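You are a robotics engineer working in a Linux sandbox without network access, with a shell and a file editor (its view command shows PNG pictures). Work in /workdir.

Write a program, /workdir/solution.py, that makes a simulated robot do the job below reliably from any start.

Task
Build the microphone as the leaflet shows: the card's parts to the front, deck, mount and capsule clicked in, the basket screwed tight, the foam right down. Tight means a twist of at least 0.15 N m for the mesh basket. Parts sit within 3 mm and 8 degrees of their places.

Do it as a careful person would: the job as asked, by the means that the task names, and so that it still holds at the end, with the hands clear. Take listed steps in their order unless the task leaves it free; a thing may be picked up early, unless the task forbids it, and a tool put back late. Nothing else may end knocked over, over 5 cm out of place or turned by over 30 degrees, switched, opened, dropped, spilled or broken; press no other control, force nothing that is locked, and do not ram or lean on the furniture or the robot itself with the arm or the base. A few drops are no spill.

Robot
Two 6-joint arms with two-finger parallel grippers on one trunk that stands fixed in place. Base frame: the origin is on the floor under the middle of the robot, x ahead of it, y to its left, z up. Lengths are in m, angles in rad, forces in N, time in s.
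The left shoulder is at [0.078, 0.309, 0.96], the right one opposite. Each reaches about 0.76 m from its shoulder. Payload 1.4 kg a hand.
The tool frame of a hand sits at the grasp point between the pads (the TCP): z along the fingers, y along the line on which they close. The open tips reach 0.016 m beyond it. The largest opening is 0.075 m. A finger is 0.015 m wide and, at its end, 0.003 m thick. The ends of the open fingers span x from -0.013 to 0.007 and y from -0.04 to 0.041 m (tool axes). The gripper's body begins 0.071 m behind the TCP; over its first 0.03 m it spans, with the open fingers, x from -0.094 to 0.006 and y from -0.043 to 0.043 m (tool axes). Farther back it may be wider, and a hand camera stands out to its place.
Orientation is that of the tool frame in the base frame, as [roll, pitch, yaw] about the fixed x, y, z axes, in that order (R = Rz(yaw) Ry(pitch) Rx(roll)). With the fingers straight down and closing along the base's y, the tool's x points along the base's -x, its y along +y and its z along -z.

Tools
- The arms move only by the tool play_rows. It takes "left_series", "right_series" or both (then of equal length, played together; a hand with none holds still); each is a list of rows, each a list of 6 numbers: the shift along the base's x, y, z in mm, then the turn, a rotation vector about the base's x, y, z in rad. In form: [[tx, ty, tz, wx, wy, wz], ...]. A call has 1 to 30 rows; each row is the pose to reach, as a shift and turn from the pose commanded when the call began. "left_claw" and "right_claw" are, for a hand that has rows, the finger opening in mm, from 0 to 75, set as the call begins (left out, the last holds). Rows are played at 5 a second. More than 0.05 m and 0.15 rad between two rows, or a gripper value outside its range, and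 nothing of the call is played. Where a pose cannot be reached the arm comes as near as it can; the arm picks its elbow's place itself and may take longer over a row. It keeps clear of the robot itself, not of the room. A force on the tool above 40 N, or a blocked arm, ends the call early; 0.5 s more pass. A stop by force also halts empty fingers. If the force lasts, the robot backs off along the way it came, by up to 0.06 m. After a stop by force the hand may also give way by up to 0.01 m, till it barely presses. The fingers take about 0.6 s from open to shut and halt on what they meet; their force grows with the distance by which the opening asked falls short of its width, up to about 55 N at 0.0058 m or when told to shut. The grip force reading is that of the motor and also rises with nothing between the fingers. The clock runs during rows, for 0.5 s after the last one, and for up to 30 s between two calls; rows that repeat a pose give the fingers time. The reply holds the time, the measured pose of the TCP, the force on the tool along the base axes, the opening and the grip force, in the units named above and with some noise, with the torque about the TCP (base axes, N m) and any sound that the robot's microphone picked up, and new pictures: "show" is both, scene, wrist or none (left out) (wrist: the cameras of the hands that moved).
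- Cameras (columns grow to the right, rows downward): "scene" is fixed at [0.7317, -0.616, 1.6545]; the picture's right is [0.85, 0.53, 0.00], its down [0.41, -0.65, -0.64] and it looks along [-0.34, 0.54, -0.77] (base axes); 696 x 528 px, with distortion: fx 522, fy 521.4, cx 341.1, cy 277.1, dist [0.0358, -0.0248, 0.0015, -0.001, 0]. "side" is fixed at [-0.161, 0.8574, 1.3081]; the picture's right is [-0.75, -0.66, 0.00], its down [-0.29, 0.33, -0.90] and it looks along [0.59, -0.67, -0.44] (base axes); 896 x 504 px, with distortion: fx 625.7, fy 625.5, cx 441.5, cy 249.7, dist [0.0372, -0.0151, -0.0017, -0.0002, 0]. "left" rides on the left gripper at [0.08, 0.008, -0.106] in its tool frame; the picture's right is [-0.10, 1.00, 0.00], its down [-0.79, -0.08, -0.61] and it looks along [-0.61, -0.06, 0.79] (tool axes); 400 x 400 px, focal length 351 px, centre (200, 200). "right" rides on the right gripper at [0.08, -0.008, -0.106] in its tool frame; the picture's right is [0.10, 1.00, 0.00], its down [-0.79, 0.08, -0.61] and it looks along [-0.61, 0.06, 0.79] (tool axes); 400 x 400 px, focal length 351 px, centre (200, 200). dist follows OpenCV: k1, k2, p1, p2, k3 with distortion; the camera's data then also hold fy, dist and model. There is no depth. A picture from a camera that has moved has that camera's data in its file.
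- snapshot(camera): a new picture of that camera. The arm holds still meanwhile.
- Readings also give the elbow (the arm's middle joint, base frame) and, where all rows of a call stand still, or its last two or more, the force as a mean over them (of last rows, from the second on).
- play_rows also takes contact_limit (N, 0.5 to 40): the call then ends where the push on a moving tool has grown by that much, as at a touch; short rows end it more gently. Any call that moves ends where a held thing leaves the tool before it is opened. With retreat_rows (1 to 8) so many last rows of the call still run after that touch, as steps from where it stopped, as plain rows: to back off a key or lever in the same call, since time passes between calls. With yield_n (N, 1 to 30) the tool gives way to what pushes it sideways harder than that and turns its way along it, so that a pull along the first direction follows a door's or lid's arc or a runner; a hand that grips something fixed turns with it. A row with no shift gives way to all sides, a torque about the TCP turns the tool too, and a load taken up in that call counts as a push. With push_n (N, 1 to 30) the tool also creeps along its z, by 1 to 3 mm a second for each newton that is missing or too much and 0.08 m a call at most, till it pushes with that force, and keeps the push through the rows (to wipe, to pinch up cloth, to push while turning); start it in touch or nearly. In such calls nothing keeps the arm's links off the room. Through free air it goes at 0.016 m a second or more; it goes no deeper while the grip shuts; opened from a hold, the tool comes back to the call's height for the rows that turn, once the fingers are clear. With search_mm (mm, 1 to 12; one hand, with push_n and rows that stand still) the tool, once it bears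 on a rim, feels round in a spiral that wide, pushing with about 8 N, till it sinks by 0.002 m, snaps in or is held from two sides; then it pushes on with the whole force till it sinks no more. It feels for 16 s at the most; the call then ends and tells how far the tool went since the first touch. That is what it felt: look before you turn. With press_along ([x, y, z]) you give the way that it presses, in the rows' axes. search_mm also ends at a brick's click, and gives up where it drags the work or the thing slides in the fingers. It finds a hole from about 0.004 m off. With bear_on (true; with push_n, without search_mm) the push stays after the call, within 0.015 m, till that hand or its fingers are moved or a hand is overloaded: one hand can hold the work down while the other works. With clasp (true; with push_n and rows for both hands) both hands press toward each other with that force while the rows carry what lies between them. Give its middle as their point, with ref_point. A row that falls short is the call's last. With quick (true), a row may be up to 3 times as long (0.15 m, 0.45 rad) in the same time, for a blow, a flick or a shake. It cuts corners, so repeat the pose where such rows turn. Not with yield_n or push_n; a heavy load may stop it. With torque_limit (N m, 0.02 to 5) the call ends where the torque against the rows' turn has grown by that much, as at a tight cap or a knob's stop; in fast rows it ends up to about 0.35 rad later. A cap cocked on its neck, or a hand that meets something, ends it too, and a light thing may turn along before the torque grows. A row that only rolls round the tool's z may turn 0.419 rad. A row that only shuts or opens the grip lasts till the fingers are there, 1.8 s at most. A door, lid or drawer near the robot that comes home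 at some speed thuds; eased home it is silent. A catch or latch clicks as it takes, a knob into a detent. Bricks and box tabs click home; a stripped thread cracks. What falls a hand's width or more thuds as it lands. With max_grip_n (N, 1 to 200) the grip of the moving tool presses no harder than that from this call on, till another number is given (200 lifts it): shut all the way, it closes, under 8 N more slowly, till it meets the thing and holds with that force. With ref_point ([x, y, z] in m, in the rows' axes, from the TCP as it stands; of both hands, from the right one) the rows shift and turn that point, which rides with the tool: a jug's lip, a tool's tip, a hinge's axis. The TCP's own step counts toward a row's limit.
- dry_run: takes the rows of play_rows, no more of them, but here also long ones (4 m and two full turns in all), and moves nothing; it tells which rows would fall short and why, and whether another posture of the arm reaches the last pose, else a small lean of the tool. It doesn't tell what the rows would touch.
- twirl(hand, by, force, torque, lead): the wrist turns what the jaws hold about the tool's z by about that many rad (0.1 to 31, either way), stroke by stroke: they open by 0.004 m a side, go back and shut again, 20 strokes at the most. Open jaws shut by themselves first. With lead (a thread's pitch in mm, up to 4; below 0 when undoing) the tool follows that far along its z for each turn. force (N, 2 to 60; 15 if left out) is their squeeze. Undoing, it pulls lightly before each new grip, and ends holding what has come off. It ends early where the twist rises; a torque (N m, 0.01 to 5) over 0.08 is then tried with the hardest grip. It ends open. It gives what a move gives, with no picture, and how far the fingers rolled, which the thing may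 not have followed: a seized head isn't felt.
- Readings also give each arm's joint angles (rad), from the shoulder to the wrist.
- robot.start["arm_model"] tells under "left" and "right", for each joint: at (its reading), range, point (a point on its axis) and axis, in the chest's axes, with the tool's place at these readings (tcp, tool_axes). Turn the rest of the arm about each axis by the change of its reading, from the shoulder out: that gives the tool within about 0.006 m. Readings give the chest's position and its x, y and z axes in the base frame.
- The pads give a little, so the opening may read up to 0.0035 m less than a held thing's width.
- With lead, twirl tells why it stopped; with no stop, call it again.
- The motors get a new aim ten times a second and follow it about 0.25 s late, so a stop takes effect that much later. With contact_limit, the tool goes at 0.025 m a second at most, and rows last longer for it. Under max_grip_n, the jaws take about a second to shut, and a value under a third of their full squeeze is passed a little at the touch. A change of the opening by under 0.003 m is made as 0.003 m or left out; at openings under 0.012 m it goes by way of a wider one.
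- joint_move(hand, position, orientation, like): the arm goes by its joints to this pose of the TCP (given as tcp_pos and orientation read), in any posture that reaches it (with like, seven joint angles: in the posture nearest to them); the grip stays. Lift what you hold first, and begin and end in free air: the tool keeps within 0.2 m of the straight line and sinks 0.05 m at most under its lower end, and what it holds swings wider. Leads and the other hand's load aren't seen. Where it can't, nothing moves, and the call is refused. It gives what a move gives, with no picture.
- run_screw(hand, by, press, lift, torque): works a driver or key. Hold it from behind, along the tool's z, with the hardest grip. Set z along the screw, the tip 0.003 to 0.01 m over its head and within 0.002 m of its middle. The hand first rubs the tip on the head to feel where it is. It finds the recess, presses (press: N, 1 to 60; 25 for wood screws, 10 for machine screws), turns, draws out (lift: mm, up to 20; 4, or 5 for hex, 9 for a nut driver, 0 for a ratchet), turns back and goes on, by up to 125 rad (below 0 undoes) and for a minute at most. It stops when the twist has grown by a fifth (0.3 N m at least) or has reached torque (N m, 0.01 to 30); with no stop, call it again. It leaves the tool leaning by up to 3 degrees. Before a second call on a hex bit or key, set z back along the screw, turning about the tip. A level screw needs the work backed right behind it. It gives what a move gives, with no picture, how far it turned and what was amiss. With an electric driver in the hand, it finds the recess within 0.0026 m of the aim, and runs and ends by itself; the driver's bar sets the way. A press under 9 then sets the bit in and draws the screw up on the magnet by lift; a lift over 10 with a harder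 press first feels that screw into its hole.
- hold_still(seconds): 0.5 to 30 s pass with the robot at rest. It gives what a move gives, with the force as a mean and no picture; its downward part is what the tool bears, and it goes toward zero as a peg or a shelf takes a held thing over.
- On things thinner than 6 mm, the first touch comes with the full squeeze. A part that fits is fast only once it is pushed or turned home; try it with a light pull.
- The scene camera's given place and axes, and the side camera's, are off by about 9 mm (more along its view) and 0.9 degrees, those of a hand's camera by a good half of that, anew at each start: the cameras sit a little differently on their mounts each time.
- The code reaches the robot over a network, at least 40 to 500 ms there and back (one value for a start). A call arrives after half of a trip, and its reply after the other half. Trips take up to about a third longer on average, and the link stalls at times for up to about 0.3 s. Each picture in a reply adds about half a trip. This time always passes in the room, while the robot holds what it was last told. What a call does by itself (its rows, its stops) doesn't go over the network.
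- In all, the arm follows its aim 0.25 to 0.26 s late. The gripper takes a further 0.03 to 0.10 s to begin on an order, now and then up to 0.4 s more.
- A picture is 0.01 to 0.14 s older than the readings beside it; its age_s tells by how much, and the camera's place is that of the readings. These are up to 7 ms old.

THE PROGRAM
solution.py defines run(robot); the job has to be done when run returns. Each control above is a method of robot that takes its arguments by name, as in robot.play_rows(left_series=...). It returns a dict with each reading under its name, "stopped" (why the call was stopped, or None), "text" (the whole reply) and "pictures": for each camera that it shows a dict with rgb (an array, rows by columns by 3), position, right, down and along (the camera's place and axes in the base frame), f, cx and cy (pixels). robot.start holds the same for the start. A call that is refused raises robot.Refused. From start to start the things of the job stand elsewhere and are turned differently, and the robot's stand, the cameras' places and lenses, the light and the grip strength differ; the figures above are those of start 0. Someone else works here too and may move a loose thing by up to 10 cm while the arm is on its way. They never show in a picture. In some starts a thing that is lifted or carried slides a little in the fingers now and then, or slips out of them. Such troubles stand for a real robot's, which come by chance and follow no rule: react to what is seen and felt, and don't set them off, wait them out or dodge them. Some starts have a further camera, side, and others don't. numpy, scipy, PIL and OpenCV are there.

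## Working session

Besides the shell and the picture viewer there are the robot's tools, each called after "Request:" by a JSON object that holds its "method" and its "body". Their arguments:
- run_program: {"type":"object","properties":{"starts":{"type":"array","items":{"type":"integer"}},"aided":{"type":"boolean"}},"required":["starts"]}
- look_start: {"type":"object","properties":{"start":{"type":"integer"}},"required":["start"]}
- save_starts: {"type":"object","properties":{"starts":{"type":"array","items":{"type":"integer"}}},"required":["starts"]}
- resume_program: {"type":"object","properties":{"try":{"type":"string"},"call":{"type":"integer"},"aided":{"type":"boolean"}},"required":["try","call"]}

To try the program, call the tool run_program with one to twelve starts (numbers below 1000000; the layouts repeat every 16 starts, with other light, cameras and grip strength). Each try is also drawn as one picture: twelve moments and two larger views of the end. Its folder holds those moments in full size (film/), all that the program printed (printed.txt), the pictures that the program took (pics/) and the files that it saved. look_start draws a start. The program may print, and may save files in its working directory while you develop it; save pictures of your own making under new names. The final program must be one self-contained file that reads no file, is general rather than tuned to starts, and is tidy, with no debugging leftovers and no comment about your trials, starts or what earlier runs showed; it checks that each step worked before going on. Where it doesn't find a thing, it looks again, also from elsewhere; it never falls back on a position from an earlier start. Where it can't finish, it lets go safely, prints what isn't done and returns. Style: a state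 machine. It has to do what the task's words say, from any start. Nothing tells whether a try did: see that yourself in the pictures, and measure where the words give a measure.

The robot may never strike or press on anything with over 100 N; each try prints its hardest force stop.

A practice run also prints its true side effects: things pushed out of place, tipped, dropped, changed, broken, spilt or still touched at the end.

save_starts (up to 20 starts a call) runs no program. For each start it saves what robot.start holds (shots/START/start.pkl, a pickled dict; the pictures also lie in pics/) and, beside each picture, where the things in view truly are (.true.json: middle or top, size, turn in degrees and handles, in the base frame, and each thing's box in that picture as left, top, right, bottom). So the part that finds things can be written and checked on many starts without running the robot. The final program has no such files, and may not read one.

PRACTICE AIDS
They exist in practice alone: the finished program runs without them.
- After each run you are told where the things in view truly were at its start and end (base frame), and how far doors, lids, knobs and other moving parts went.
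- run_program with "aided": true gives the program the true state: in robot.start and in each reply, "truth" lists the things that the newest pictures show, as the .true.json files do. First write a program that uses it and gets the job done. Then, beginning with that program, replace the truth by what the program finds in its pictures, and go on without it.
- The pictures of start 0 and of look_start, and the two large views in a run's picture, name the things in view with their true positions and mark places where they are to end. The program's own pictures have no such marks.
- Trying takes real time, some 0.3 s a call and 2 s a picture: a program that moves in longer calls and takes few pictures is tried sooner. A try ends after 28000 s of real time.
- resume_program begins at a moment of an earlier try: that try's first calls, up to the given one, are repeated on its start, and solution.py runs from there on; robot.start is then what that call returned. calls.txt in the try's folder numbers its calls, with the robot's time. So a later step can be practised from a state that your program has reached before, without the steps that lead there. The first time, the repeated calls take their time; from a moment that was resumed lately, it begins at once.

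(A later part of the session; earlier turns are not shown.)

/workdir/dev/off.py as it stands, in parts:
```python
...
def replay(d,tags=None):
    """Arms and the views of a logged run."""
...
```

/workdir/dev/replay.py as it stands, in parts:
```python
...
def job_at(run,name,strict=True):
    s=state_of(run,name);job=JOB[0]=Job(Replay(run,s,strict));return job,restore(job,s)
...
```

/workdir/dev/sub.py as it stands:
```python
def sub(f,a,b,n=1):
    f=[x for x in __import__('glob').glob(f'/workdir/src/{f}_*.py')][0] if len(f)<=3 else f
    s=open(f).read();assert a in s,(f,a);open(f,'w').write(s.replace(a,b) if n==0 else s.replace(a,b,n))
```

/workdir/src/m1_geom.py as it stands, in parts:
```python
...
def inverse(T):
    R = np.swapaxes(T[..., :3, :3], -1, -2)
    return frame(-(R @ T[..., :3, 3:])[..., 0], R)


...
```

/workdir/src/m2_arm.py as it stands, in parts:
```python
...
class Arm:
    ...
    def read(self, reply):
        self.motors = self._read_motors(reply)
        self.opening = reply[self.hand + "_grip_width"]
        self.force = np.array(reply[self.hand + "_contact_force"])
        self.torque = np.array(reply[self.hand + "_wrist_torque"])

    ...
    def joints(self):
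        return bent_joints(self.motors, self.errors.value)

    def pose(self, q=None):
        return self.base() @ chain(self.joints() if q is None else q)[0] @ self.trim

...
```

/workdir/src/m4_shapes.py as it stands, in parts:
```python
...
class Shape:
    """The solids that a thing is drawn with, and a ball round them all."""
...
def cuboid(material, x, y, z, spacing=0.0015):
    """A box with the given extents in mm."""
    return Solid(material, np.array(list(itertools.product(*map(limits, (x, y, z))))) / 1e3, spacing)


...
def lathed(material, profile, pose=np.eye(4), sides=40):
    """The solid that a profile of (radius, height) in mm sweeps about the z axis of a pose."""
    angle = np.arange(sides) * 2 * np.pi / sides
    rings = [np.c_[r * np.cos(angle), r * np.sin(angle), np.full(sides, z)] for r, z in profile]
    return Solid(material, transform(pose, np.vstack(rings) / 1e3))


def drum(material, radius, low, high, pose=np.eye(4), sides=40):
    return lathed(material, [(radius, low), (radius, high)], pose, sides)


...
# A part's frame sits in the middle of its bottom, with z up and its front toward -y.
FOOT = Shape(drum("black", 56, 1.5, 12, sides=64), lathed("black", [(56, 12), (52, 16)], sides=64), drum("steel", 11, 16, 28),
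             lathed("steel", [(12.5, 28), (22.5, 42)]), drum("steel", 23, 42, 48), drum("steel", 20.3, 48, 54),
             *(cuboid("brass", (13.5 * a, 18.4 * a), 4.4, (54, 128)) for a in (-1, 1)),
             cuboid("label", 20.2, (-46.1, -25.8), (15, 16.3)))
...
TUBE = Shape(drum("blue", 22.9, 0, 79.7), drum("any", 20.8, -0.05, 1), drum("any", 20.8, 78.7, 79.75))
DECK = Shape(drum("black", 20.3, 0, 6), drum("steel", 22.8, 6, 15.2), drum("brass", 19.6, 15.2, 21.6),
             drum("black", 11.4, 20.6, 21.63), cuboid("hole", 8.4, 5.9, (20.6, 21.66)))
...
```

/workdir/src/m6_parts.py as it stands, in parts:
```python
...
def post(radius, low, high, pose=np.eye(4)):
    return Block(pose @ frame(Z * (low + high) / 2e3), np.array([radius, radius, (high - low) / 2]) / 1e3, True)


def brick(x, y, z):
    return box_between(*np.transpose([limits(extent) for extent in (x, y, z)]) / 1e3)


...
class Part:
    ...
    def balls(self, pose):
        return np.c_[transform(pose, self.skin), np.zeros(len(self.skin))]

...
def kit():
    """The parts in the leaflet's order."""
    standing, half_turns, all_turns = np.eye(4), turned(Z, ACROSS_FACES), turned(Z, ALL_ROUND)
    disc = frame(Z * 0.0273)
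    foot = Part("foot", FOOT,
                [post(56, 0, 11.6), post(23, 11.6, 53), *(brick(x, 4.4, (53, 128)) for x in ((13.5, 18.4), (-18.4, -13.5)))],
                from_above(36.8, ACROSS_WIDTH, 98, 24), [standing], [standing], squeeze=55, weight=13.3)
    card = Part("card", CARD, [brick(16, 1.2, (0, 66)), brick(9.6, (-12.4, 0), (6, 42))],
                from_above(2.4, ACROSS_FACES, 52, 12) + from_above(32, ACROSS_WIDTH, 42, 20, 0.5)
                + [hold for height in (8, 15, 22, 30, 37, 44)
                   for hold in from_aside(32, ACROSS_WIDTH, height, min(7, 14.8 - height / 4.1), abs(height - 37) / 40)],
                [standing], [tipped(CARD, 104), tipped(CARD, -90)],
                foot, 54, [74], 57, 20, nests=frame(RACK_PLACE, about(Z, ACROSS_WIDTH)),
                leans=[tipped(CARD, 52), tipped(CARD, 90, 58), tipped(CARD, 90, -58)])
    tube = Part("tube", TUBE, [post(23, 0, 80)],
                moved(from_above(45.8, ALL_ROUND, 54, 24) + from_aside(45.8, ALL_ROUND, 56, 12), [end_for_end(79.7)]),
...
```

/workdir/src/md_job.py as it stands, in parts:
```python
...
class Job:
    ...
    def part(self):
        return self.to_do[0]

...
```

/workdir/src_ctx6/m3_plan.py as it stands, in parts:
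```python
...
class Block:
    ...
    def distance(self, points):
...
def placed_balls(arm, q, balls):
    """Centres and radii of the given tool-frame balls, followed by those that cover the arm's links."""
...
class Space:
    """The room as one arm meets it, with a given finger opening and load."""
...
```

```bash
cd /workdir && cat src/mb_scout* src/mc_fitter*
```

```text
# ----------------------------------------------------------------------------- looking round

WORKPLACE = np.array([0.45, -0.06, MAT])
SEARCHED = np.array([[-0.16, -0.42, 0], [0.13, 0.42, 0]])
SEARCH_ORDER = ("foam", "tube", "foot", "card", "basket", "deck", "capsule", "mount")


def in_open_view(cameras, points):
    """Which points each camera pose shows beside and between its fingers, and how far off they are."""
    local = transform(inverse(cameras), points)
    u, v = np.moveaxis(local[..., :2] / np.maximum(local[..., 2:], 1e-3) * 351 + 200, -1, 0)
    inside = (local[..., 2] > 0) & (np.abs(u - 200) < 180) & (v > 20)
    return inside & ((v < 150) | ((np.abs(u - 200) < 70) & (v < 290))), norm(local)


def patch(low, high, step=0.03):
    """Points at the height of the parts, between two corners on the ground."""
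    x, y = grid(*(np.linspace(a, b, 2 + int((b - a) / step)) for a, b in zip(low[:2], high[:2])))
    return np.c_[x, y, 0 * x + MAT + 0.02]


class Scout:
    """Searches the bench with the hands' cameras."""

    def __init__(self, hands):
        self.hands, self.bench, self.rig = hands, hands.bench, hands.rig
        self.random = np.random.default_rng(0)

    def view_from(self, arm, q):
        self.hands.go(arm, q)
        return self.bench.views(arm)[0]

    def free_arms(self):
        """The arms that hold nothing, one after the other, each with wide fingers and the bench to itself."""
        for arm in self.rig.arms.values():
            if not arm.held:
                self.hands.get_ready(arm)
                yield arm

    def overview(self):
        """One view from high up for each hand."""
        views = []
        for arm in self.free_arms():
            side = np.sign(SHOULDER[arm.hand][1])
            q, sight = camera_poses(arm, WORKPLACE - Y * side * 0.06, (0.42, 0.5), (200, 110), 6000)
            roll = np.abs((arm.pose(q) @ arm.camera_seat())[:, 2, 0])
            cost = roll - 3 * sight @ unit([0.3, -side, -1.1]) + 10 * (self.bench.space(arm).clearance(q) < 0.03)
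            views += self.view_from(arm, q[cost.argmin()])
        return views

    def cover(self, points, count, distances=(0.27, 0.42)):
        """So many views for each free hand, which between them show these points."""
        views, seen = [], np.zeros(len(points))
        for arm in self.free_arms():
            own = np.where((points[:, 1] - points[:, 1].mean()) * np.sign(SHOULDER[arm.hand][1]) > -0.05, 1, 0.3)
            targets = points[self.random.choice(len(points), 24, p=own / own.sum())]
            q = np.vstack([camera_poses(arm, target, distances, (200, 95), 300)[0] for target in targets])
            q = q[self.bench.space(arm).clearance(q) > 0.03]
            cameras = arm.pose(q) @ arm.camera_seat()
            shown, far = in_open_view(cameras, points)
            steep = cameras[:, 2, 3:] - points[:, 2] > 0.55 * far
            worth = shown * steep * np.minimum(1, np.mean(distances) / far) ** 4 * own
            for _ in range(count if len(q) else 0):
                best = (24 * worth @ 0.3 ** seen / len(points) - travel(arm.joints(), q)).argmax()
                views += self.view_from(arm, q[best])
                seen += worth[best]
                worth[travel(q[best], q) < 0.08] *= 0.3
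        return views

    def nests(self, part):
        """The places off the ground where a part can be."""
        nests = [self.bench.board @ nest for nest in part.nests]
        return np.array(nests + list(part.way_home() if part.base in self.bench.built and part in self.bench.lost else ()))

    def survey(self):
        """Calibrate the arms, and find the furniture and the parts. Returns the parts that remain doubtful."""
        bench = self.bench
        views = self.overview()
        views += self.cover(transform(find_board(views), patch((-0.13, -0.39), (0.13, 0.39)) - Z * MAT), 5)
        fit, agreement = bench.calibrate(views)
        if agreement < 0.4:
            for arm in self.rig.arms.values():
                arm.errors = Unknown(ARM_ERROR_SPREAD, ARM_ERROR_MEAN)
            raise Trouble("the mat does not show clearly")
        fit.learn(*(arm.errors for arm in self.rig.arms.values()))
        finder = bench.finder(views, bench.parts)
        leaflet = finder.find_leaflet(bench.board)
        if leaflet.agreement > GOOD_MATCH:
            bench.leaflet = leaflet.pose
            finder.accept(LEAFLET, leaflet.pose)
        corners, doubtful = transform(bench.board, SEARCHED)[:, :2], []
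        for part in sorted(bench.parts, key=lambda part: SEARCH_ORDER.index(part.name)):
            sighting = finder.find(part, *corners, self.nests(part))
            part.pose = sighting.pose
            if sighting.is_sure():
                finder.accept(part.shape, part.pose)
            else:
                doubtful.append(part)
        tall = UNSEEN_ROOM[2:] if bench.leaflet is None else [block.moved(bench.leaflet) for block in LEAFLET_HULL]
        bench.furniture = [TABLE_TOP, *(block.moved(bench.board) for block in BOARD_HULL), *finder.devices(bench.board), *tall]
        return doubtful

    def locate(self, part):
        """Search for a part round its last known place, then all over the bench, then round the best guess."""
        bench, place = self.bench, part.middle()
        wanted, sought = (bench.built, bench.microphone()) if part is bench.foot else ([part], part)
        for reach, count in ((0.14, 2), (None, 4), (0.05, 2)):
            low, high = transform(bench.board, SEARCHED * 1.1) if reach is None else (place - reach, place + reach)
            views = bench.steady(self.cover(patch(low, high), count, (0.27, 0.42) if reach is None else (0.2, 0.36)))
            sighting = bench.finder(views, wanted).find(sought, low[:2], high[:2], self.nests(part))
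            place = transform(sighting.pose, sought.shape.centre)
            if sighting.is_sure():
                bench.place(part, sighting.pose)
                return
        raise Trouble(f"the {part.name} is nowhere to be seen")

    def face(self, part):
        """Bring the nearer hand's camera to see a part of the microphone from its front or back. Returns that arm."""
        arm = min(self.rig.arms.values(), key=lambda arm: norm(SHOULDER[arm.hand] - part.middle()))
        self.hands.get_ready(arm)
        other = self.rig.other(arm)
        return self.hands.watch(other, transform(part.home(), part.shape.centre), [other.pose()], self.bench.foot.pose[:3, 0])

    def tell_ends(self, part):
        """Look at both ends of a lying part, to see which one has the mark."""
        blocks, scores = self.bench.blocks([part]), np.zeros(len(part.mark.turns))
        for end in part.pose @ part.mark.turns:
            target, options = transform(end, part.mark.points.mean(0)), []
            for arm in self.rig.arms.values():
                q, sight = camera_poses(arm, target, (0.14, 0.3), (200, 130), 4000)
                eyes = (arm.pose(q) @ arm.camera_seat())[:, :3, 3]
                lines = target + (eyes - target) * np.linspace(0.03, 0.6, 30)[:, None, None]
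                open_ = np.min([block.distance(lines).min(0) for block in blocks], 0) > 0.001
                worth = -(sight @ end[:3, 2]) / norm(eyes - target) * open_ * (Space(arm, blocks).clearance(q) > 0.025)
                options += [(worth.max(), arm, q[worth.argmax()])] if len(q) else []
            worth, arm, q = max(options, key=lambda option: option[0])
            if worth > 1:
                self.hands.get_ready(arm)
                finder = self.bench.finder(self.bench.steady(self.view_from(arm, q)), [part])
                sighting = finder.refine(part.shape, part.pose, AT_REST, FROM_AFAR)
                if sighting.agreement < GOOD_MATCH:
                    raise Lost(part)
                scores += finder.evidence.darkness(part.mark, sighting.pose @ part.mark.turns)
                if np.ptp(scores) > 25:
                    break
        part.pose = part.pose @ part.mark.turns[scores.argmax()]


# ----------------------------------------------------------------------------- fitting parts

LIGHT_GRIP, FIRM_GRIP, BASKET_PUSH = 14, 25, 8
FREE_TWIST, RISING_TWIST, TIGHT_TWIST = 0.008, 0.01, 0.028
LONGEST_SCREWING = 32
CLICK_FORCES = np.array([18, 21, 24, 28, 32])


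def pushing(forces, lever):
    """Wrenches at the TCP for downward forces that act at the end of a lever from it."""
    down = -Z * np.asarray(forces, float)[..., None]
    return np.concatenate(np.broadcast_arrays(down, np.cross(lever, down)), -1)


class Fitter:
    """Puts parts into the microphone with one hand, while the other hand's camera watches."""

    def __init__(self, hands):
        self.hands, self.bench, self.rig = hands, hands.bench, hands.rig

    @staticmethod
    def height(arm):
        """How far the held part is above its home."""
        return (inverse(arm.held.home()) @ arm.pose() @ arm.grip)[2, 3]

    @staticmethod
    def tool_for(arm, rise):
        """The tool's pose that has the held part so far above its home."""
        return arm.held.home() @ frame(Z * rise) @ inverse(arm.grip)

    @staticmethod
    def pitched(arm, q, rise):
        """Joint angles from which the held part is higher by the shoulder's pitch alone."""
        return q + np.multiply.outer(rise / jacobian(q, arm.grip[:3, 3])[2, 1], np.eye(6)[1])

    def look(self, arm, stages=FROM_NEAR):
        """Measure the held part against the microphone with both cameras."""
        self.hands.check_grip(arm)
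        arms, part, stack = [arm, self.rig.other(arm)], arm.held, self.bench.beneath(arm.held)
        grip = arm.grip
        seen = self.bench.examine(arms, [part, *stack], stages=stages)
        if np.average([seen[p].quality for p in stack], weights=[seen[p].points + 1 for p in stack]) < GOOD_MATCH:
            raise Lost(self.bench.foot)
        if seen[part].quality < 0.6:
            if not self.hands.find_in_hand(arm, arms):
                raise Trouble(f"the {part.name} does not show in the hand")
            self.bench.examine(arms, [part, *stack], stages=FROM_NEAR)
        slide = difference(arm.grip, grip)
        if norm(slide[:3]) > 0.008 or norm(slide[3:]) > 0.15:
            raise Trouble(f"the {part.name} has slid in the fingers")

    def hover(self, arm, low):
        """Bring the held part over the microphone, and the other hand to watch it go down so low."""
        part = arm.held
        hover, lowest = self.tool_for(arm, part.mouths[0] + HOVER), self.tool_for(arm, low)
        self.hands.reach(arm, hover)
        mouth = transform(part.home(), Z * part.mouths[0])
        self.hands.watch(arm, mouth, [hover, lowest, backed_off(lowest, 0.04), shifted(lowest, -Z * 0.04)],
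                         mouth - transform(hover, arm.camera_seat()[:3, 3]))
        self.look(arm, FROM_AFAR)

    def align(self, arm, mouth):
        """Bring the held part to where the shoulder's pitch alone takes it into a mouth at that height."""
        def above(rise):
            return arm.pose(self.pitched(arm, arm.joints_for(self.tool_for(arm, mouth)), rise))

        self.rig.glide(arm, above(0.005), 0.004)
        for _ in range(4):
            self.rig.settle(arm, above(0.004), arm.grip[:3, 3], 0.0004, upright=0.25)
            self.look(arm)
            miss = difference(above(self.height(arm) - mouth) @ arm.grip, arm.pose() @ arm.grip)
            if norm(miss[:2]) < 0.0007 and norm(miss[3:]) < 0.035:
                return
        if norm(miss[:2]) > 0.003 or norm(miss[3:]) > 0.1:
            raise Trouble(f"the {arm.held.name} does not come into line")

    def sink(self, arm, rise):
        """Lower the held part to a height without moving it aside."""
        drop = rise - self.height(arm)
        steps = np.linspace(0, drop, 3 + int(abs(drop) / 0.002))[1:]
        self.rig.follow(arm, self.pitched(arm, arm.joints(), steps), free=False)

    def enter(self, arm, mouth):
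        """Try to get the held part into a mouth at that height."""
        for _ in range(4):
            self.align(arm, mouth)
            self.sink(arm, mouth - 0.006)
            for force in (0, 3, 6):
                if force:
                    self.press(arm, force)
                if self.height(arm) < mouth - 0.0022 - 0.0001 * force:
                    return True
            self.rig.relax(arm)
            self.sink(arm, mouth + 0.004)
        return False

    def lower(self, arm, rise):
        """Slide the held part down its guides to a height, or until it stops."""
        while (left := self.height(arm) - rise) > 0.002:
            self.rig.glide(arm, self.tool_for(arm, rise + max(left - 0.012, 0)), 0.004, free=False)
            if self.height(arm) - rise > left - 0.001:
                return

    def press(self, arm, force):
        """Push the held part straight down for a moment."""
        forces = force * np.array([0.3, 0.55, 0.75, 0.9, 1, 1, 1, 0.7, 0.35, 0])
        self.rig.follow(arm, [arm.joints()] * len(forces), pushing(forces, arm.pose()[:3, :3] @ arm.grip[:3, 3]))

    def wiggle(self, arm):
        """Work the held part from side to side in its seat, so that a clip that is out of line can catch."""
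        tool, lever = arm.pose(), arm.pose()[:3, :3] @ arm.grip[:3, 3]
        for way in about(Z, np.radians([0, 180, 60, 240, 120, 300])) @ X:
            if self.bench.open_clips(arm.held) > 0:
                path = np.linspace(arm.joints(), arm.joints_for(shifted(tool, way * 0.002)), 5)[1:]
                self.rig.follow(arm, path, pushing(3, lever) + np.r_[2.5 * way, ORIGIN])
        self.rig.relax(arm)

    def push_home(self, arm):
        """Push the held part to its seat, ever harder while its clip or one beneath it is open."""
        part = arm.held
        self.lower(arm, 0.002 if part.click else part.engaged)
        self.press(arm, 6 if part.click else 4)
        for force in CLICK_FORCES[CLICK_FORCES >= (part.click or 24)]:
            if self.bench.open_clips(part) > 0:
                self.rig.grip(arm, 0, max(part.squeeze, 2 * force))
                self.press(arm, force)
            if force > 24:
                self.wiggle(arm)

    def insert(self, arm, through):
        """Bring the held part into its guides, and with through right down to its seat. Ends with it let go."""
        part = arm.held
        low = 0.0 if through else part.engaged
        self.hover(arm, low)
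        if not self.enter(arm, part.mouths[0]):
            raise Trouble(f"the {part.name} does not go in")
        for mouth in part.mouths[1:]:
            self.lower(arm, mouth + 0.006)
            if not self.enter(arm, mouth):
                self.sink(arm, mouth - 0.002)
        if through and part.squeeze:
            self.push_home(arm)
        else:
            self.lower(arm, part.engaged)
            if part.squeeze:
                self.press(arm, 3)
        self.hands.let_go(arm)

    def measure(self, part, arm):
        """See how far down its guides a part has gone."""
        seen = self.bench.examine([arm], [part, *self.bench.beneath(part)], {part: SEATING}, FROM_AFAR, part.way_home())
        if seen[part].quality < GOOD_MATCH or not part.is_guided():
            raise Lost(part)
        part.pose = part.likest(part.pose, part.home())

    def tamp(self, part):
        """Press a part down by its top, with the fingertips."""
        arm, tool = Chooser(self.bench, part).tamping()
        self.hands.get_ready(arm, TAMPING_OPENING)
        self.hands.reach(arm, shifted(tool, Z * 0.03))
        self.rig.glide(arm, shifted(tool, Z * 0.004))
        self.rig.settle(arm, shifted(tool, Z * 0.003), Z * FINGER_TIP, 0.001)
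        force = 2
        while force < 11 and (drop := tool[2, 3] - arm.pose()[2, 3]) < part.rise() + 0.003:
            push = pushing(force, tool[:3, :3] @ [TIP_HALF, 0, FINGER_TIP])
            self.rig.follow(arm, [arm.joints_for(shifted(tool, -Z * (drop + 0.002)))], push)
            force += 2 * (tool[2, 3] - arm.pose()[2, 3] < drop + 0.002)
        self.rig.relax(arm)
        self.rig.glide(arm, shifted(tool, Z * 0.02))

    def twist(self, arm, axis, first, last):
        """Turn the hand slowly clockwise round an upright axis, from wherever the held thing has drawn it."""
        def turn(angles):
            return frame(axis) @ turned(Z, -angles) @ frame(-axis) @ arm.pose()

        rows = 3 + int(np.abs(arm.joints_for(turn(last)) - arm.joints())[:5].max() / 0.025)
        tools = turn(np.linspace(first, last, rows + 1)[1:])
        self.rig.follow(arm, arm.joints_for(tools), pushing(BASKET_PUSH, axis - tools[:, :3, 3]))

    def stroke(self, arm, axis, length, shortfalls):
        """Turn the basket by up to so much. Returns how far it went, and whether it has become tight.

        The soft joints fall short of the turn in proportion to the twist; shortfalls gathers by how much.
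        """
        clips, asked, done, excess = self.rig.clips(), 0.0, 0.0, 0.0
        while asked < length - STROKE_STEP / 2 and excess < TIGHT_TWIST and self.rig.clips() >= clips:
            if excess > RISING_TWIST:
                self.rig.grip(arm, 0, FIRM_GRIP)
            before, step = arm.pose(), STROKE_STEP * (1 if excess > RISING_TWIST or asked > length - 0.15 else 2)
            self.twist(arm, axis, asked - done, asked - done + step)
            asked, done = asked + step, done + difference(before, arm.pose())[5]
            shortfalls.append(asked - done)
            excess = shortfalls[-1] - min(np.median(shortfalls), 2 * FREE_TWIST)
        if self.rig.clips() < clips:
            self.twist(arm, axis, 0, -STROKE_STEP / 2)
        self.rig.relax(arm)
        return done, excess >= TIGHT_TWIST

    def tighten(self, basket):
        """Screw the basket down, stroke by stroke. Returns whether the twist shows it to be tight."""
        arm, holds = Chooser(self.bench, basket).screwing_stroke()
        if arm is None:
            raise Trouble("no hand can turn the basket")
        width, middle = basket.holds.widths[0], len(holds) // 2
        self.hands.get_ready(arm, width + LOOKING_OPENING)
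        self.hands.reach(arm, backed_off(shifted(holds[middle], basket.pose[:3, 3]), STANDOFF))
        self.measure(basket, arm)
        axis = basket.pose[:3, 3]
        tools = shifted(holds, axis)
        self.rig.glide(arm, tools[middle])
        shortfalls, turn, tight = [FREE_TWIST] * 3, 0.0, False
        while turn < LONGEST_SCREWING and not tight and self.bench.open_clips(basket) <= 0:
            self.rig.follow(arm, self.back_along(arm, tools, 0))
            self.rig.settle(arm, tools[0], tolerance=0.0007, tries=3)
            self.rig.grip(arm, 0, LIGHT_GRIP)
            if abs(arm.opening - width) > 0.005:
                raise Trouble("the fingers missed the basket")
            angle, tight = self.stroke(arm, axis, (len(tools) - 1) * STROKE_STEP, shortfalls)
            turn += angle
            self.rig.grip(arm, width + STROKE_OPENING)
        self.rig.follow(arm, self.back_along(arm, tools, middle))
        self.hands.withdraw(arm)
        return tight

    @staticmethod
    def back_along(arm, tools, goal):
        """The joint path along a stroke from where the arm is to the pose with that number."""
        path = arm.joints_for(tools)
        return path[np.linspace(k := travel(arm.joints(), path).argmin(), goal, abs(k - goal) + 1).round().astype(int)]
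```

```bash
cd /workdir && cat src/md_job* dev/trace.py dev/replay.py
```

```text
# ----------------------------------------------------------------------------- the job

MOST_TROUBLES, MOST_MOVES, MOST_PUSHES = 6, 10, 4
SEATED = 0.0022


class State(enum.Enum):
    SURVEY = "survey"
    LOCATE = "locate"
    CHOOSE = "choose"
    TAKE = "take"
    SET_DOWN = "set_down"
    INSERT = "insert"
    CHECK = "check"
    PUSH_HOME = "push_home"
    TIGHTEN = "tighten"
    NEXT_PART = "next_part"
    RECOVER = "recover"
    FINISH = "finish"
    GIVE_UP = "give_up"


class Job:
    """The state machine. Each state is a method that does one step, checks it and returns the next state."""

    def __init__(self, robot):
        self.robot, self.rig = robot, Rig(robot)
        self.bench = Bench(self.rig)
        self.hands = Hands(self.bench)
        self.scout, self.fitter = Scout(self.hands), Fitter(self.hands)
        self.to_do = list(self.bench.parts)
        self.site = self.move = None
        self.counts = collections.Counter()

    @property
    def part(self):
        return self.to_do[0]

    def run(self, state=State.SURVEY):
        while state:
            try:
                state = getattr(self, state.value)()
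            except (Trouble, self.robot.Refused) as trouble:
                print(f"{state.value}: {trouble}")
                state = self.after(state, trouble)
        print("Not done: " + ", ".join(part.name for part in self.to_do) if self.to_do else "The microphone is built.")

    def after(self, state, trouble):
        """The state that deals with a trouble."""
        if isinstance(trouble, Lost):
            self.bench.lose(trouble.part)
        self.counts["troubles"] += 1
        if state in (State.FINISH, State.GIVE_UP):
            return state if self.counts["troubles"] < MOST_TROUBLES + 3 else None
        return State.RECOVER if self.counts["troubles"] <= MOST_TROUBLES else State.GIVE_UP

    def survey(self):
        for arm in self.rig.arms.values():
            self.rig.synchronise(arm)
        self.bench.lost = self.scout.survey()
        return State.LOCATE

    def locate(self):
        for part in list(self.bench.lost):
            self.scout.locate(part)
            self.bench.lost.remove(part)
        return State.CHOOSE

    def choose(self):
        part, bench = self.part, self.bench
        if not bench.holder(part):
            if part.is_guided():
                return State.CHECK
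            if part.shape is MOUNT and abs(part.pose[2, 2]) < 0.7:
                self.scout.tell_ends(part)
        self.counts["moves"] += 1
        chooser = Chooser(bench, part)
        if part is bench.foot:
            self.site = chooser.building_site() if self.site is None else self.site
            self.move = chooser.toward(self.site) if self.counts["moves"] < 6 else None
        else:
            self.move = chooser.next_move() if self.counts["moves"] <= MOST_MOVES else None
        if not self.move and chooser.holder:
            self.move = chooser.putting_down()
        if self.move:
            return State.TAKE
        if part is bench.foot and not chooser.holder:
            return State.NEXT_PART
        raise Trouble(f"no hand has a way to move the {part.name}")

    def take(self):
        arm = self.move.arm
        if arm.held:
            arm.grip = arm.grip @ inverse(self.move.turn)
        else:
            self.hands.take(self.part, self.move)
            self.hands.lift(arm)
        return State.INSERT if self.move.goal is None else State.SET_DOWN

    def set_down(self):
        self.hands.put(self.move.arm, self.move.goal)
        return State.CHOOSE

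    def insert(self):
        self.fitter.insert(self.move.arm, self.move.through)
        return State.CHECK

    def check(self):
        part = self.part
        self.fitter.measure(part, self.scout.face(part))
        if part not in self.bench.built:
            self.bench.built.append(part)
        if self.bench.open_clips(part) > 0:
            return State.PUSH_HOME
        if part.shape is BASKET and not self.counts["tight"]:
            return State.TIGHTEN if part.rise() < part.engaged + SEATED else State.PUSH_HOME
        return State.NEXT_PART if part.rise() < SEATED else State.PUSH_HOME

    def push_home(self):
        part = self.part
        self.counts["pushes"] += 1
        if self.counts["pushes"] > MOST_PUSHES:
            return State.GIVE_UP
        move = Chooser(self.bench, part).straight_home(part.turns[:1]) if part.squeeze else None
        if move:
            self.hands.take(part, move)
            self.fitter.push_home(move.arm)
            self.hands.let_go(move.arm)
        else:
            self.fitter.tamp(part)
        return State.CHECK

    def tighten(self):
        self.counts["tight"] = self.fitter.tighten(self.part)
        if not self.counts["tight"] and self.bench.open_clips(self.part) <= 0:
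            raise Trouble("the basket does not get tight")
        return State.CHECK

    def next_part(self):
        self.to_do.pop(0)
        self.counts.clear()
        return State.CHOOSE if self.to_do else State.FINISH

    def recover(self):
        for arm in self.rig.arms.values():
            self.hands.come_clear(arm)
        return State.SURVEY if self.bench.foot.pose is None else State.LOCATE

    def finish(self):
        for arm in self.rig.arms.values():
            self.hands.park(arm)

    def give_up(self):
        for arm in self.rig.arms.values():
            self.hands.come_clear(arm)
            if arm.held:
                self.hands.lay_down(arm)
        return State.FINISH


def run(robot):
    Job(robot).run()


import pickle, time, traceback, sys
np.set_printoptions(precision=1, suppress=True, linewidth=190)
EX = []; LOG = []; BASE = [0]; TRUE = {}; JOB = [None]; DRAW = [True]
_out = open('trace.txt', 'w')
class Stop(Exception): pass
def tr(*a): print(BASE[0] + len(LOG), *a, file=_out, flush=True)
NAMES={'foot':'microphone foot','card':'circuit card','tube':'body tube','deck':'capsule deck','mount':'capsule mount','capsule':'microphone capsule','basket':'mesh basket','foam':'foam hood'}
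def truth(r):
    t = r.get('truth') or []
    t = t['things'] if isinstance(t, dict) else t
    return {x['name']: x for x in t}
_call = Rig.call
def _logged(self, control, **arguments):
    r = _call(self, control, **arguments)
    LOG.append(dict(name=control, args=arguments, reply=r))
    if r['stopped']: tr('STOP', r['stopped'])
    if 'out of reach' in r['text']: tr('OUT', r['text'][r['text'].find('out of reach'):][:160].split('\n')[0])
    if r.get('heard'): tr('HEARD', r['heard'])
    for n, t in truth(r).items():
        if n in TRUE and norm(np.array(t['centre']) - TRUE[n]['centre']) > .002 and not (JOB[0] and JOB[0].to_do and NAMES[JOB[0].part.name] == n and (JOB[0].bench.holder(JOB[0].part) or JOB[0].part.is_guided())):
            tr('MOVED', n, (np.array(t['centre']) - TRUE[n]['centre']) * 1e3)
        TRUE[n] = t
    return r
Rig.call = _logged
def true_rel(rig, part):
    T = truth(rig.reply); n = NAMES[part.name]
    if n not in T or NAMES['foot'] not in TRUE: return ''
    a, b = T[n], TRUE[NAMES['foot']]
    return f"TRUE xy{(np.array(a['centre']) - b['centre'])[:2] * 1e3} z{a['foot_top_z'][0] * 1e3 - 769:.0f} yaw{wrapped(a['yaw'] - b['yaw'], 360):.0f} tilt{a['tilt']:.0f}"
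_Fit = Fit.__init__; LAST = [None]
def _fit(self, sights, *a): self.sights = sights; _Fit(self, sights, *a)
_apply = Fit.apply
def _applied(self): _apply(self); LAST[0] = self, self.sights
Fit.apply = _applied
Fit.__init__ = _fit
def draw_last(name):
    fit, sights = LAST[0]; ims = []
    for view, _, _ in sights:
        im = cv2.resize((255 * (view.rgb[..., ::-1] / 255.) ** .7).astype(np.uint8), None, fx=2, fy=2, interpolation=cv2.INTER_CUBIC)
        for t in fit.traces:
            if t.view is view:
                loc = transform(inverse(view.camera.pose()) @ t.thing.pose(), t.points); ok = t.support(loc, 1.).max(1) > .12
                for p, o in zip(view.project(loc), ok): cv2.circle(im, tuple(np.round(((p + .5) * 2 - .5) * 4).astype(int).tolist()), 3, (0, 255, 0) if o else (255, 0, 255), -1, cv2.LINE_AA, 2)
        ims.append(cv2.rotate(im[:640], cv2.ROTATE_180))
    cv2.imwrite(name, np.hstack(ims), [1, 90])
_examine = Bench.examine
def _drawn(self, arms, parts, spreads=None, stages=FROM_AFAR, trials=()):
    p = parts[0]; arm = self.holder(p); before = arm.grip if arm else p.pose
    r = _examine(self, arms, parts, spreads, stages, trials)
    if DRAW[0]: draw_last(f'ex{BASE[0] + len(LOG):04d}.jpg')
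    SH = {id(q.shape): q.name for q in self.parts}; SH.update({id(FINGERS[1]): 'f+', id(FINGERS[-1]): 'f-', id(BOARD): 'BOARD', id(RACK): 'RACK', id(HOLDER): 'HOLDER', id(LEAFLET): 'LEAFLET'})
    EX.append(dict(call=BASE[0] + len(LOG), part=p.name, held=bool(arm), q={k.name: tuple(v) for k, v in r.items()}, true=truth(self.rig.reply), views=[dict(hand=v.stance.arm.hand, camera=v.camera.pose(), tint=self.tint[v.stance.arm.hand],
        matched=[(SH[id(t.shape)], t.pose()) for t in m], hiding=[(SH[id(t.shape)], t.pose()) for t in h]) for v, m, h in LAST[0][1]]))
    d = difference(arm.grip if arm else p.pose, before) * [1e3, 1e3, 1e3, 57.3, 57.3, 57.3]; s = ''
    if p.base and p.base in self.built:
        pose = arm.pose() @ arm.grip if arm else p.pose; L = inverse(p.home()) @ p.likest(pose, p.home())
        if norm(L[:2, 3]) < .02: s = f'off{L[:3, 3] * 1e3}{rotation_vector(L[:3, :3]) * 57.3} ' + true_rel(self.rig, p)
    tr('  ex', 'T' * bool(len(trials)), p.name, ' '.join(f'{a * 100:.0f}/{c * 100:.0f}/{n}' for a, n, c in r.values()), f'd{d}', s)
    return r
Bench.examine = _drawn
def wrap(cls, name, show):
    f = getattr(cls, name)
    def g(self, *a, **k):
        r = f(self, *a, **k); s = show(self, r, *a, **k)
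        if s: tr(s)
        return r
    setattr(cls, name, g)
def _found(self, r, part, *a):
    t = TRUE.get(NAMES[part.name]); c = transform(r.pose, part.shape.centre)
    return f'  find {part.name} agr{r.agreement:.2f} odds{r.odds / max(r.size, 1):.2f} n{r.size:.0f} at{c * 1e3} up{r.pose[:3, 2] * 10}' + (f" err{(c - t['centre']) * 1e3}" if t else '')
wrap(Finder, 'find', _found)
wrap(Finder, 'find_leaflet', lambda s, r, b: f'  leaflet {r.agreement:.2f} {r.pose[:3, 3] * 1e3}')
wrap(Evidence, 'darkness', lambda s, r, m, p: f'  marks {r}' if len(r) == 2 else '')
wrap(Bench, 'calibrate', lambda s, r, v: f'  calibrate {r[1]:.2f} {s.board[:3, 3] * 1e3}')
wrap(Fitter, 'press', lambda s, r, arm, f: f'    press {f:.0f} h{s.height(arm) * 1e3:.1f}')
wrap(Fitter, 'sink', lambda s, r, arm, f: f'    sink {f * 1e3:.0f} h{s.height(arm) * 1e3:.1f}')
wrap(Fitter, 'lower', lambda s, r, arm, f: f'    lower {f * 1e3:.0f} h{s.height(arm) * 1e3:.1f}')
wrap(Fitter, 'stroke', lambda s, r, arm, axis, length, tw: f'    stroke {r[0]:.1f} {r[1]} ' + ' '.join(f'{t * 1e3:.0f}' for t in tw[-int(r[0] / .2 + 1.5):]))
wrap(Hands, 'take', lambda s, r, part, m: f'  taken w{m.arm.opening * 1e3:.1f}/{m.width * 1e3:.1f} dev{difference(inverse(m.arm.grip), m.hold)[:3] * 1e3}')
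wrap(Job, 'after', lambda s, r, st, t: f'TROUBLE {t}')
def _chosen(s, r):
    m = s.move
    if r is State.TAKE: return f'  move {m.arm.hand} cost{m.cost:.1f} w{m.width * 1e3:.0f} lean{np.degrees(lean(m.hold)):.0f} through={m.through} goal={None if m.goal is None else (m.goal[:3, 3] * 1e3, m.goal[:3, 2] * 10)}'
wrap(Job, 'choose', _chosen)
def snapshot_of(job, state):
    b = job.bench; P = b.parts; ix = lambda L: [P.index(p) for p in L]
    plain = lambda o, skip: {k: v for k, v in o.__dict__.items() if k not in skip}
    return dict(calls=BASE[0] + len(LOG), state=state, tint=b.tint, board=b.board, leaflet=b.leaflet, furniture=[(x.pose, x.half, x.round) for x in b.furniture], poses=[p.pose for p in P],
                pen=[p.holds.penalties for p in P], built=ix(b.built), lost=ix(b.lost), to_do=ix(job.to_do), sounds=job.rig.sounds, job=plain(job, ('robot', 'rig', 'bench', 'hands', 'scout', 'fitter', 'to_do', 'move', 'arms') + STATES),
                move=job.move and tuple(job.move._replace(arm=job.move.arm.hand)), true=TRUE, random=job.scout.random,
                arms={h: dict(plain(a, ('errors', 'held')), E=a.errors.__dict__, H=P.index(a.held) if a.held else None) for h, a in job.rig.arms.items()})
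STATES = tuple(s.value for s in State)
def restore(job, s):
    b = job.bench; P = b.parts; A = job.rig.arms; BASE[0] = s['calls']; TRUE.update(s['true']); job.scout.random = s['random']
    b.tint, b.board, b.leaflet = s['tint'], s['board'], s['leaflet']; b.furniture = [Block(*x) for x in s['furniture']]
    b.built, b.lost, job.to_do = ([P[i] for i in s[k]] for k in ('built', 'lost', 'to_do')); job.rig.sounds = s['sounds']; job.__dict__.update(s['job'])
    for p, T, pen in zip(P, s['poses'], s['pen']):
        p.pose = T
        if len(pen) == len(p.holds.penalties): p.holds.penalties[:] = pen
    job.move = s['move'] and Transfer(*s['move'])._replace(arm=A[s['move'][1]])
    for h, a in A.items():
        d = dict(s['arms'][h]); a.errors.__dict__.update(d.pop('E')); k = d.pop('H'); a.held = None if k is None else P[k]; a.__dict__.update(d)
    return State(s['state'])
def _state(name):
    f = getattr(Job, name)
    def g(self):
        tr(name.upper(), self.part.name if self.to_do else '', f"t{self.rig.reply['clock']:.0f}")
        if DRAW[0] and name not in ('next_part', 'survey'): pickle.dump(snapshot_of(self, name), open(f'c{BASE[0] + len(LOG):04d}_{name}.state', 'wb'))
        return f(self)
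    setattr(Job, name, g)
for _n in STATES: _state(_n)
_arm_init = Arm.__init__
def _init(self, hand, reply):
    _arm_init(self, hand, reply if hand in (reply.get('pictures') or {}) else dict(reply, pictures={hand: dict(position=ORIGIN, right=X, down=Y, along=Z)}))
Arm.__init__ = _init
def run(robot):
    job = JOB[0] = Job(robot); TRUE.update(truth(robot.start))
    try:
        job.run(*([restore(job, STATE)] if STATE else []))
    except Stop:
        pass
    except Exception:
        tr(traceback.format_exc()); print('CRASH', traceback.format_exc()[-150:])
    finally:
        pickle.dump(EX, open('ex.pkl', 'wb'))
        if DRAW[0]: pickle.dump(dict(start=robot.start, log=LOG, base=BASE[0]), open('log.pkl', 'wb'))
"""usage: replay.py RUN [STATEFILE]: feeds a logged run's replies to the current code (as long as its calls are the same)."""
import glob,pickle,sys,os
for _f in sorted(glob.glob('/workdir/src/m*.py')): exec(compile(open(_f).read(),_f,'exec'))
os.makedirs('/tmp/rp',exist_ok=True);os.chdir('/tmp/rp')
exec(compile(open('/workdir/dev/trace.py').read(),'trace','exec'))
class Diverged(BaseException): pass
class Replay:
    class Refused(Exception): pass
    def __init__(s,run,state=None,strict=True):
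        s.d=pickle.load(open(f'/workdir/runs/{run}/log.pkl','rb'));s.n=0 if state is None else state['calls']-s.d['base'];s.strict=strict
        s.start=s.d['log'][s.n-1]['reply'] if s.n else s.d['start']
    def __getattr__(s,name):
        def f(**k):
            if s.n>=len(s.d['log']): raise Diverged('end')
            l=s.d['log'][s.n];s.n+=1
            if l['name']!=name or set(k)!=set(l['args']) or s.strict and any(np.shape(k[x])!=np.shape(l['args'][x]) for x in k): raise Diverged(s.n+s.d['base'])
            return l['reply']
        return f
def state_of(run,name): return pickle.load(open(glob.glob(f'/workdir/runs/{run}/c{name}*.state')[0],'rb'))
def job_at(run,name,strict=True):
    s=state_of(run,name);job=JOB[0]=Job(Replay(run,s,strict));return job,restore(job,s)
def play(job,state):
    try: job.run(state)
    except Diverged as e: print('diverged',e)
if __name__=='__main__' and len(sys.argv)>1 and sys.argv[0].endswith('replay.py'):
    if len(sys.argv)>2: play(*job_at(sys.argv[1],sys.argv[2]))
    else: JOB[0]=Job(Replay(sys.argv[1]));play(JOB[0],State.SURVEY)
    print(open('/tmp/rp/trace.txt').read())
```

```bash
cd /workdir && cat > /tmp/e1.py <<'EOF'
exec(open('dev/sub.py').read())
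sub('m4','''FOOT = Shape(drum("black", 56, 1.5, 12, sides=64), lathed("black", [(56, 12), (52, 16)], sides=64), drum("steel", 11, 16, 28),
             lathed("steel", [(12.5, 28), (22.5, 42)]), drum("steel", 23, 42, 48), drum("steel", 20.3, 48, 54),
             *(cuboid("brass", (13.5 * a, 18.4 * a), 4.4, (54, 128)) for a in (-1, 1)),''','''FOOT = Shape(drum("black", 56, 2, 12, sides=64), lathed("black", [(56, 12), (52, 16)], sides=64), drum("steel", 11, 16, 27),
             lathed("steel", [(12.5, 27), (22.5, 40)]), drum("steel", 23, 40, 48), drum("steel", 20.3, 48, 53),
             *(cuboid("brass", (13.5 * a, 18.4 * a), 4.4, (53, 128)) for a in (-1, 1)),''')
sub('m4','DECK = Shape(drum("black", 20.3, 0, 6)','DECK = Shape(drum("black", 19.4, 0, 6)')
sub('m6','[post(56, 0, 11.6), post(23, 11.6, 53), *(brick(x, 4.4, (53, 128))','[post(56, 0, 16.3), post(23, 16.3, 54), *(brick(x, 4.4, (54, 128))')
sub('m6','brick(9.6, (-12.4, 0), (6, 42))','brick(9.6, (-12.4, 0), (12, 43.4))')
EOF
python3 /tmp/e1.py; cat dev/sub.py; ls runs/030_start8 | head -80; grep -v ' ex ' runs/030_start8/trace.txt | head -60
```

```text
def sub(f,a,b,n=1):
    f=[x for x in __import__('glob').glob(f'/workdir/src/{f}_*.py')][0] if len(f)<=3 else f
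    s=open(f).read();assert a in s,(f,a);open(f,'w').write(s.replace(a,b) if n==0 else s.replace(a,b,n))
c0031_choose.state
c0031_locate.state
c0031_take.state
c0040_set_down.state
c0049_choose.state
c0049_take.state
c0064_set_down.state
c0072_choose.state
c0072_take.state
c0096_recover.state
c0099_locate.state
c0111_choose.state
c0111_take.state
c0135_recover.state
c0138_locate.state
c0149_choose.state
c0149_take.state
c0173_recover.state
c0176_locate.state
c0187_choose.state
c0187_take.state
c0211_recover.state
c0214_locate.state
c0225_choose.state
c0225_take.state
c0249_recover.state
c0252_locate.state
c0264_choose.state
c0264_recover.state
c0266_choose.state
c0266_give_up.state
c0266_locate.state
c0268_finish.state
calls.txt
ex.pkl
ex0034.jpg
ex0049.jpg
ex0053.jpg
ex0072.jpg
ex0075.jpg
ex0114.jpg
ex0152.jpg
ex0190.jpg
ex0228.jpg
film
film.png
log.pkl
pics
printed.txt
solution.py
trace.txt
0 SURVEY foot t0
31   calibrate 0.68 [ 451.8 -159.7  769. ]
31   leaflet 0.94 [483.3 375.9 760. ]
31   find foam agr0.81 odds1.45 n9996 at[ 526.8 -520.   792.2] up[-0.  0. 10.] err[-9.2 -5.   0.2]
31   find tube agr0.88 odds1.71 n20376 at[565.1 -86.8 806.5] up[2.2 0.1 9.8] err[-7.9 -5.8 -0.5]
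31   find foot agr0.88 odds1.46 n58287 at[ 400.1 -148.6  833. ] up[ 0.  0. 10.] err[-7.9 -4.6  0. ]
31   find card agr0.86 odds2.28 n6317 at[395.3  12.1 774. ] up[-9.4 -2.3 -2.4] err[-6.7 -4.9  0. ]
31   find basket agr1.00 odds1.55 n20165 at[ 496.2 -294.8  804.2] up[ 0. -0. 10.] err[-8.8 -4.8  0.2]
31   find deck agr0.84 odds1.26 n6644 at[492.8  60.1 779.5] up[ 0. -0. 10.] err[-7.2 -4.9 -0.5]
31   find capsule agr0.91 odds1.39 n7606 at[ 389.  -314.8  774. ] up[-8.6  5.1  0. ] err[-9.  -4.8 -0. ]
31   marks [98.6  0. ]
31   find mount agr0.98 odds2.00 n1243 at[407.9  60.6 783.4] up[-0. -0. 10.] err[-7.1 -4.4  0.4]
31 LOCATE foot t84
31 CHOOSE foot t84
31   move right cost-6.3 w37 lean0 through=False goal=(array([ 400.1, -148.7,  769.2]), array([ 0., -0., 10.]))
31 TAKE foot t84
39   taken w37.0/36.8 dev[0.  0.1 0.2]
40 SET_DOWN foot t132
49 CHOOSE foot t152
49   move right cost-1.9 w37 lean10 through=False goal=(array([ 400.1, -148.7,  769.2]), array([ 0.,  0., 10.]))
49 TAKE foot t152
63   taken w37.0/36.8 dev[ 0.  -0.6  0.8]
64 SET_DOWN foot t182
72 CHOOSE foot t198
72 NEXT_PART foot t198
72 CHOOSE card t198
72   move right cost8.7 w32 lean100 through=False goal=(array([ 406. , -352.8,  787.1]), array([-4.9, -8.4, -2.4]))
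72 TAKE card t198
96 TROUBLE the card is not where it was expected
96 RECOVER card t239
99 LOCATE card t247
111   find card agr0.72 odds1.52 n10840 at[395.1  12.3 773.7] up[-9.4 -2.3 -2.4] err[-7.9 -4.7 -0.3]
111 CHOOSE card t288
111   move right cost8.6 w32 lean100 through=False goal=(array([ 406. , -352.8,  787.1]), array([-4.9, -8.4, -2.4]))
111 TAKE card t288
135 TROUBLE the card is not where it was expected
135 RECOVER card t331
138 LOCATE card t339
149   find card agr0.73 odds1.47 n7313 at[395.   12.1 774.1] up[-9.4 -2.4 -2.4] err[-8.  -4.9  0.1]
149 CHOOSE card t379
149   move right cost8.7 w32 lean100 through=False goal=(array([ 406. , -352.8,  787.1]), array([-4.9, -8.4, -2.4]))
149 TAKE card t379
173 TROUBLE the card is not where it was expected
173 RECOVER card t423
176 LOCATE card t430
187   find card agr0.86 odds1.48 n8296 at[395.5  11.8 773.6] up[-9.4 -2.4 -2.4] err[-7.5 -5.2 -0.4]
187 CHOOSE card t470
187   move right cost8.8 w32 lean100 through=False goal=(array([ 406. , -352.8,  787.1]), array([-4.9, -8.4, -2.4]))
187 TAKE card t470
211 TROUBLE the card is not where it was expected
211 RECOVER card t510
214 LOCATE card t518
225   find card agr0.76 odds0.70 n12626 at[395.1  12.3 774.1] up[-9.4 -2.3 -2.4] err[-7.9 -4.7  0.1]
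225 CHOOSE card t558
225   move right cost8.6 w32 lean100 through=False goal=(array([ 406. , -352.8,  787.1]), array([-4.9, -8.4, -2.4]))
225 TAKE card t558
246 MOVED circuit card [-1.  1.  4.]
249 TROUBLE the card is not where it was expected
249 RECOVER card t597
252 LOCATE card t605
```

```bash
cd /workdir && cat > /tmp/a.py <<'EOF'
exec(open('/workdir/dev/replay.py').read().split("if __name__")[0])
job,st=job_at('030_start8','0072_take',False)
b=job.bench;m=job.move;arm=m.arm;part=job.part
d=job.robot.d
np.set_printoptions(precision=1,suppress=True,linewidth=200)
tool=part.pose@inverse(m.turn)@m.hold
print('tool',tool[:3,3]*1e3,tool[:3,:3].round(2)*100)
names=['table','board','rack','holder']
blocks=b.blocks([part])
for i in range(72,97):
    r=d['log'][i]['reply'];arm.read(r)
    q=arm.joints();P=arm.pose()
    sp=Space(arm,blocks);c,rad=placed_balls(arm,q,sp.balls)
    gs=[(float((bl.distance(c)-rad).min()),k,int((bl.distance(c)-rad).argmin())) for k,bl in enumerate(blocks)]
    g=min(gs)
    print(i,d['log'][i]['name'][:5],P[:3,3]*1e3,arm.force,round(arm.opening*1e3),f'gap{g[0]*1e3:.1f} blk{g[1]}',(sp.balls[g[2]]*1e3 if g[2]<len(sp.balls) else ('link',g[2]-len(sp.balls))), c[g[2]]*1e3)
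for k,bl in enumerate(blocks): print(k,bl.pose[:3,3]*1e3,bl.half*1e3)
EOF
python3 /tmp/a.py; ls runs/030_start8/film
```

```text
tool [390.2  10.9 790.2] [[ -97.  -24.    7.]
 [ -24.   97.    2.]
 [  -7.    0. -100.]]
72 play_ [ 391.8 -149.3  920.7] [-0.3 -0.3 -1.5] 50 gap9.2 blk14 [ 0.  24.9 16.2  0. ] [ 394.5 -124.4  904.5]
73 play_ [388.   11.2 841.2] [ 0.5  0.  -0.4] 50 gap31.8 blk2 [ -6.7 -26.2  16.2   0. ] [401.8 -12.3 825.3]
74 play_ [388.   11.2 841.3] [0.7 0.8 0.5] 50 gap31.9 blk2 [ -6.7 -26.2  16.2   0. ] [401.8 -12.3 825.4]
75 play_ [388.1  11.  841.2] [0.3 0.2 0.9] 39 gap31.9 blk2 [ -6.7 -20.7  16.2   0. ] [400.6  -7.1 825.4]
76 play_ [387.9  10.5 814.5] [-2.9 -2.9  2.8] 39 gap5.3 blk2 [ -6.7 -20.6  16.2   0. ] [400.5  -7.5 798.7]
77 play_ [388.1  10.3 814.5] [-4.  -2.1  3.5] 39 gap5.2 blk2 [ -6.7 -20.6  16.2   0. ] [400.7  -7.7 798.6]
78 play_ [388.3  10.4 814.6] [-0.4  0.9  3.1] 39 gap5.3 blk2 [ -6.7 -20.6  16.2   0. ] [400.8  -7.7 798.8]
79 play_ [388.1  10.5 814.4] [0.  0.4 5.6] 39 gap5.1 blk2 [ -6.7 -20.6  16.2   0. ] [400.7  -7.5 798.6]
80 play_ [388.   10.4 814.4] [-6.  -4.4  1.6] 39 gap5.1 blk2 [ -6.7 -20.6  16.2   0. ] [400.6  -7.6 798.6]
81 play_ [388.1  10.5 814.5] [-4.2 -2.2  2.5] 39 gap5.2 blk2 [ -6.7 -20.6  16.2   0. ] [400.6  -7.6 798.6]
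82 play_ [387.6  11.5 814.5] [-1.5  0.7  3.7] 39 gap5.6 blk2 [ -6.7 -20.6  16.2   0. ] [400.   -6.7 798.7]
83 play_ [388.   11.1 814.5] [-2.1 -1.9  4.4] 39 gap5.4 blk2 [ -6.7 -20.6  16.2   0. ] [400.4  -7.1 798.7]
84 play_ [387.8  11.5 814.6] [4.2 4.3 5.7] 39 gap5.7 blk2 [ -6.7 -20.6  16.2   0. ] [400.2  -6.6 798.8]
85 play_ [388.9  10.7 813.4] [ 2.5  2.6 10.7] 39 gap4.2 blk2 [ -6.7 -20.6  16.2   0. ] [401.3  -7.4 797.6]
86 play_ [388.2  10.3 813. ] [-6.4 -3.9  6.8] 39 gap3.8 blk2 [ -6.7 -20.6  16.2   0. ] [400.8  -7.7 797.2]
87 play_ [387.9  11.6 813.1] [-0.4  0.7  9.2] 39 gap4.2 blk2 [ -6.7 -20.7  16.2   0. ] [400.3  -6.7 797.3]
88 play_ [387.9  11.1 813.4] [2.1 2.6 9.7] 39 gap4.4 blk2 [ -6.7 -20.6  16.2   0. ] [400.6  -6.8 797.6]
89 play_ [388.1  10.8 813.1] [-1.  -0.9 11. ] 39 gap3.9 blk2 [ -6.7 -20.7  16.2   0. ] [400.8  -7.2 797.2]
90 play_ [388.   10.9 813. ] [-0.7 -0.2 11.1] 39 gap3.9 blk2 [ -6.7 -20.6  16.2   0. ] [400.7  -7.  797.2]
91 play_ [388.6  11.1 813.3] [ 4.6  5.2 10.7] 39 gap4.2 blk2 [ -6.7 -20.6  16.2   0. ] [401.1  -7.  797.5]
92 play_ [388.1  11.6 813.4] [ 1.9  1.1 10.4] 39 gap4.5 blk2 [ -6.7 -20.6  16.2   0. ] [400.5  -6.5 797.6]
93 play_ [387.7  10.9 813.7] [-1.5 -1.   9. ] 39 gap4.4 blk2 [ -6.7 -20.6  16.2   0. ] [400.4  -6.8 797.6]
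94 play_ [387.6  11.  813.8] [-3.2 -2.8  8.2] 39 gap4.5 blk2 [ -6.7 -20.7  16.2   0. ] [400.3  -6.8 797.7]
95 play_ [385.1   9.5 850.1] [ 5.1  3.4 -0.1] 39 gap40.6 blk2 [ -6.7 -20.7  16.2   0. ] [397.7  -8.3 834. ]
96 play_ [385.    9.4 850.1] [5.2 4.3 0.1] 39 gap40.6 blk2 [ -6.7 -20.7  16.2   0. ] [397.6  -8.5 834. ]
0 [700.   0. 380.] [ 500. 1000.  380.]
1 [ 451.8 -159.7  744. ] [100. 280.  25.]
2 [407.4 -29.5 781.2] [ 6.6 21.  12.2]
3 [ 406.1 -289.5  774.8] [ 9.  12.   5.8]
4 [ 818.6 -811.5  777.5] [230.  360.   58.5]
5 [ 820.7 -386.5  777.5] [230.   85.   58.5]
6 [ 821.4 -236.5  777.5] [230.   85.   58.5]
7 [817.6 -86.5 777.5] [234.5  85.   58.5]
8 [818.4  63.5 777.5] [234.5  85.   58.5]
9 [824.9 488.5 777.5] [230.  360.   58.5]
10 [461.3 375.5 894.2] [  6.  213.  156.5]
11 [507.3 376.3 865. ] [ 64. 128. 105.]
12 [ 400.3 -148.3  777.4] [56.  56.   8.2]
13 [ 400.3 -148.3  804.4] [23.  23.  18.9]
14 [ 400.3 -132.4  860.3] [ 2.4  4.4 37. ]
15 [ 400.3 -164.3  860.2] [ 2.4  4.4 37. ]
16 [565.2 -86.8 806.6] [23. 23. 40.]
17 [492.8  60.1 776.3] [23.  23.   7.6]
18 [492.8  60.1 787.1] [19.6 19.6  3.2]
19 [407.9  60.6 783.4] [ 8.   5.5 14.5]
20 [ 384.1 -311.9  774. ] [16.  16.   4.8]
21 [ 402.  -322.5  774. ] [7.  4.7 6.5]
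22 [ 496.2 -294.8  804.3] [23. 23. 35.]
23 [ 526.8 -520.   792.6] [29. 29. 32.]
00_0s.png
01_29s.png
02_62s.png
03_115s.png
04_147s.png
05_189s.png
06_225s.png
07_286s.png
08_359s.png
09_446s.png
10_557s.png
11_665s.png
```

View /workdir/runs/030_start8/ex0075.jpg

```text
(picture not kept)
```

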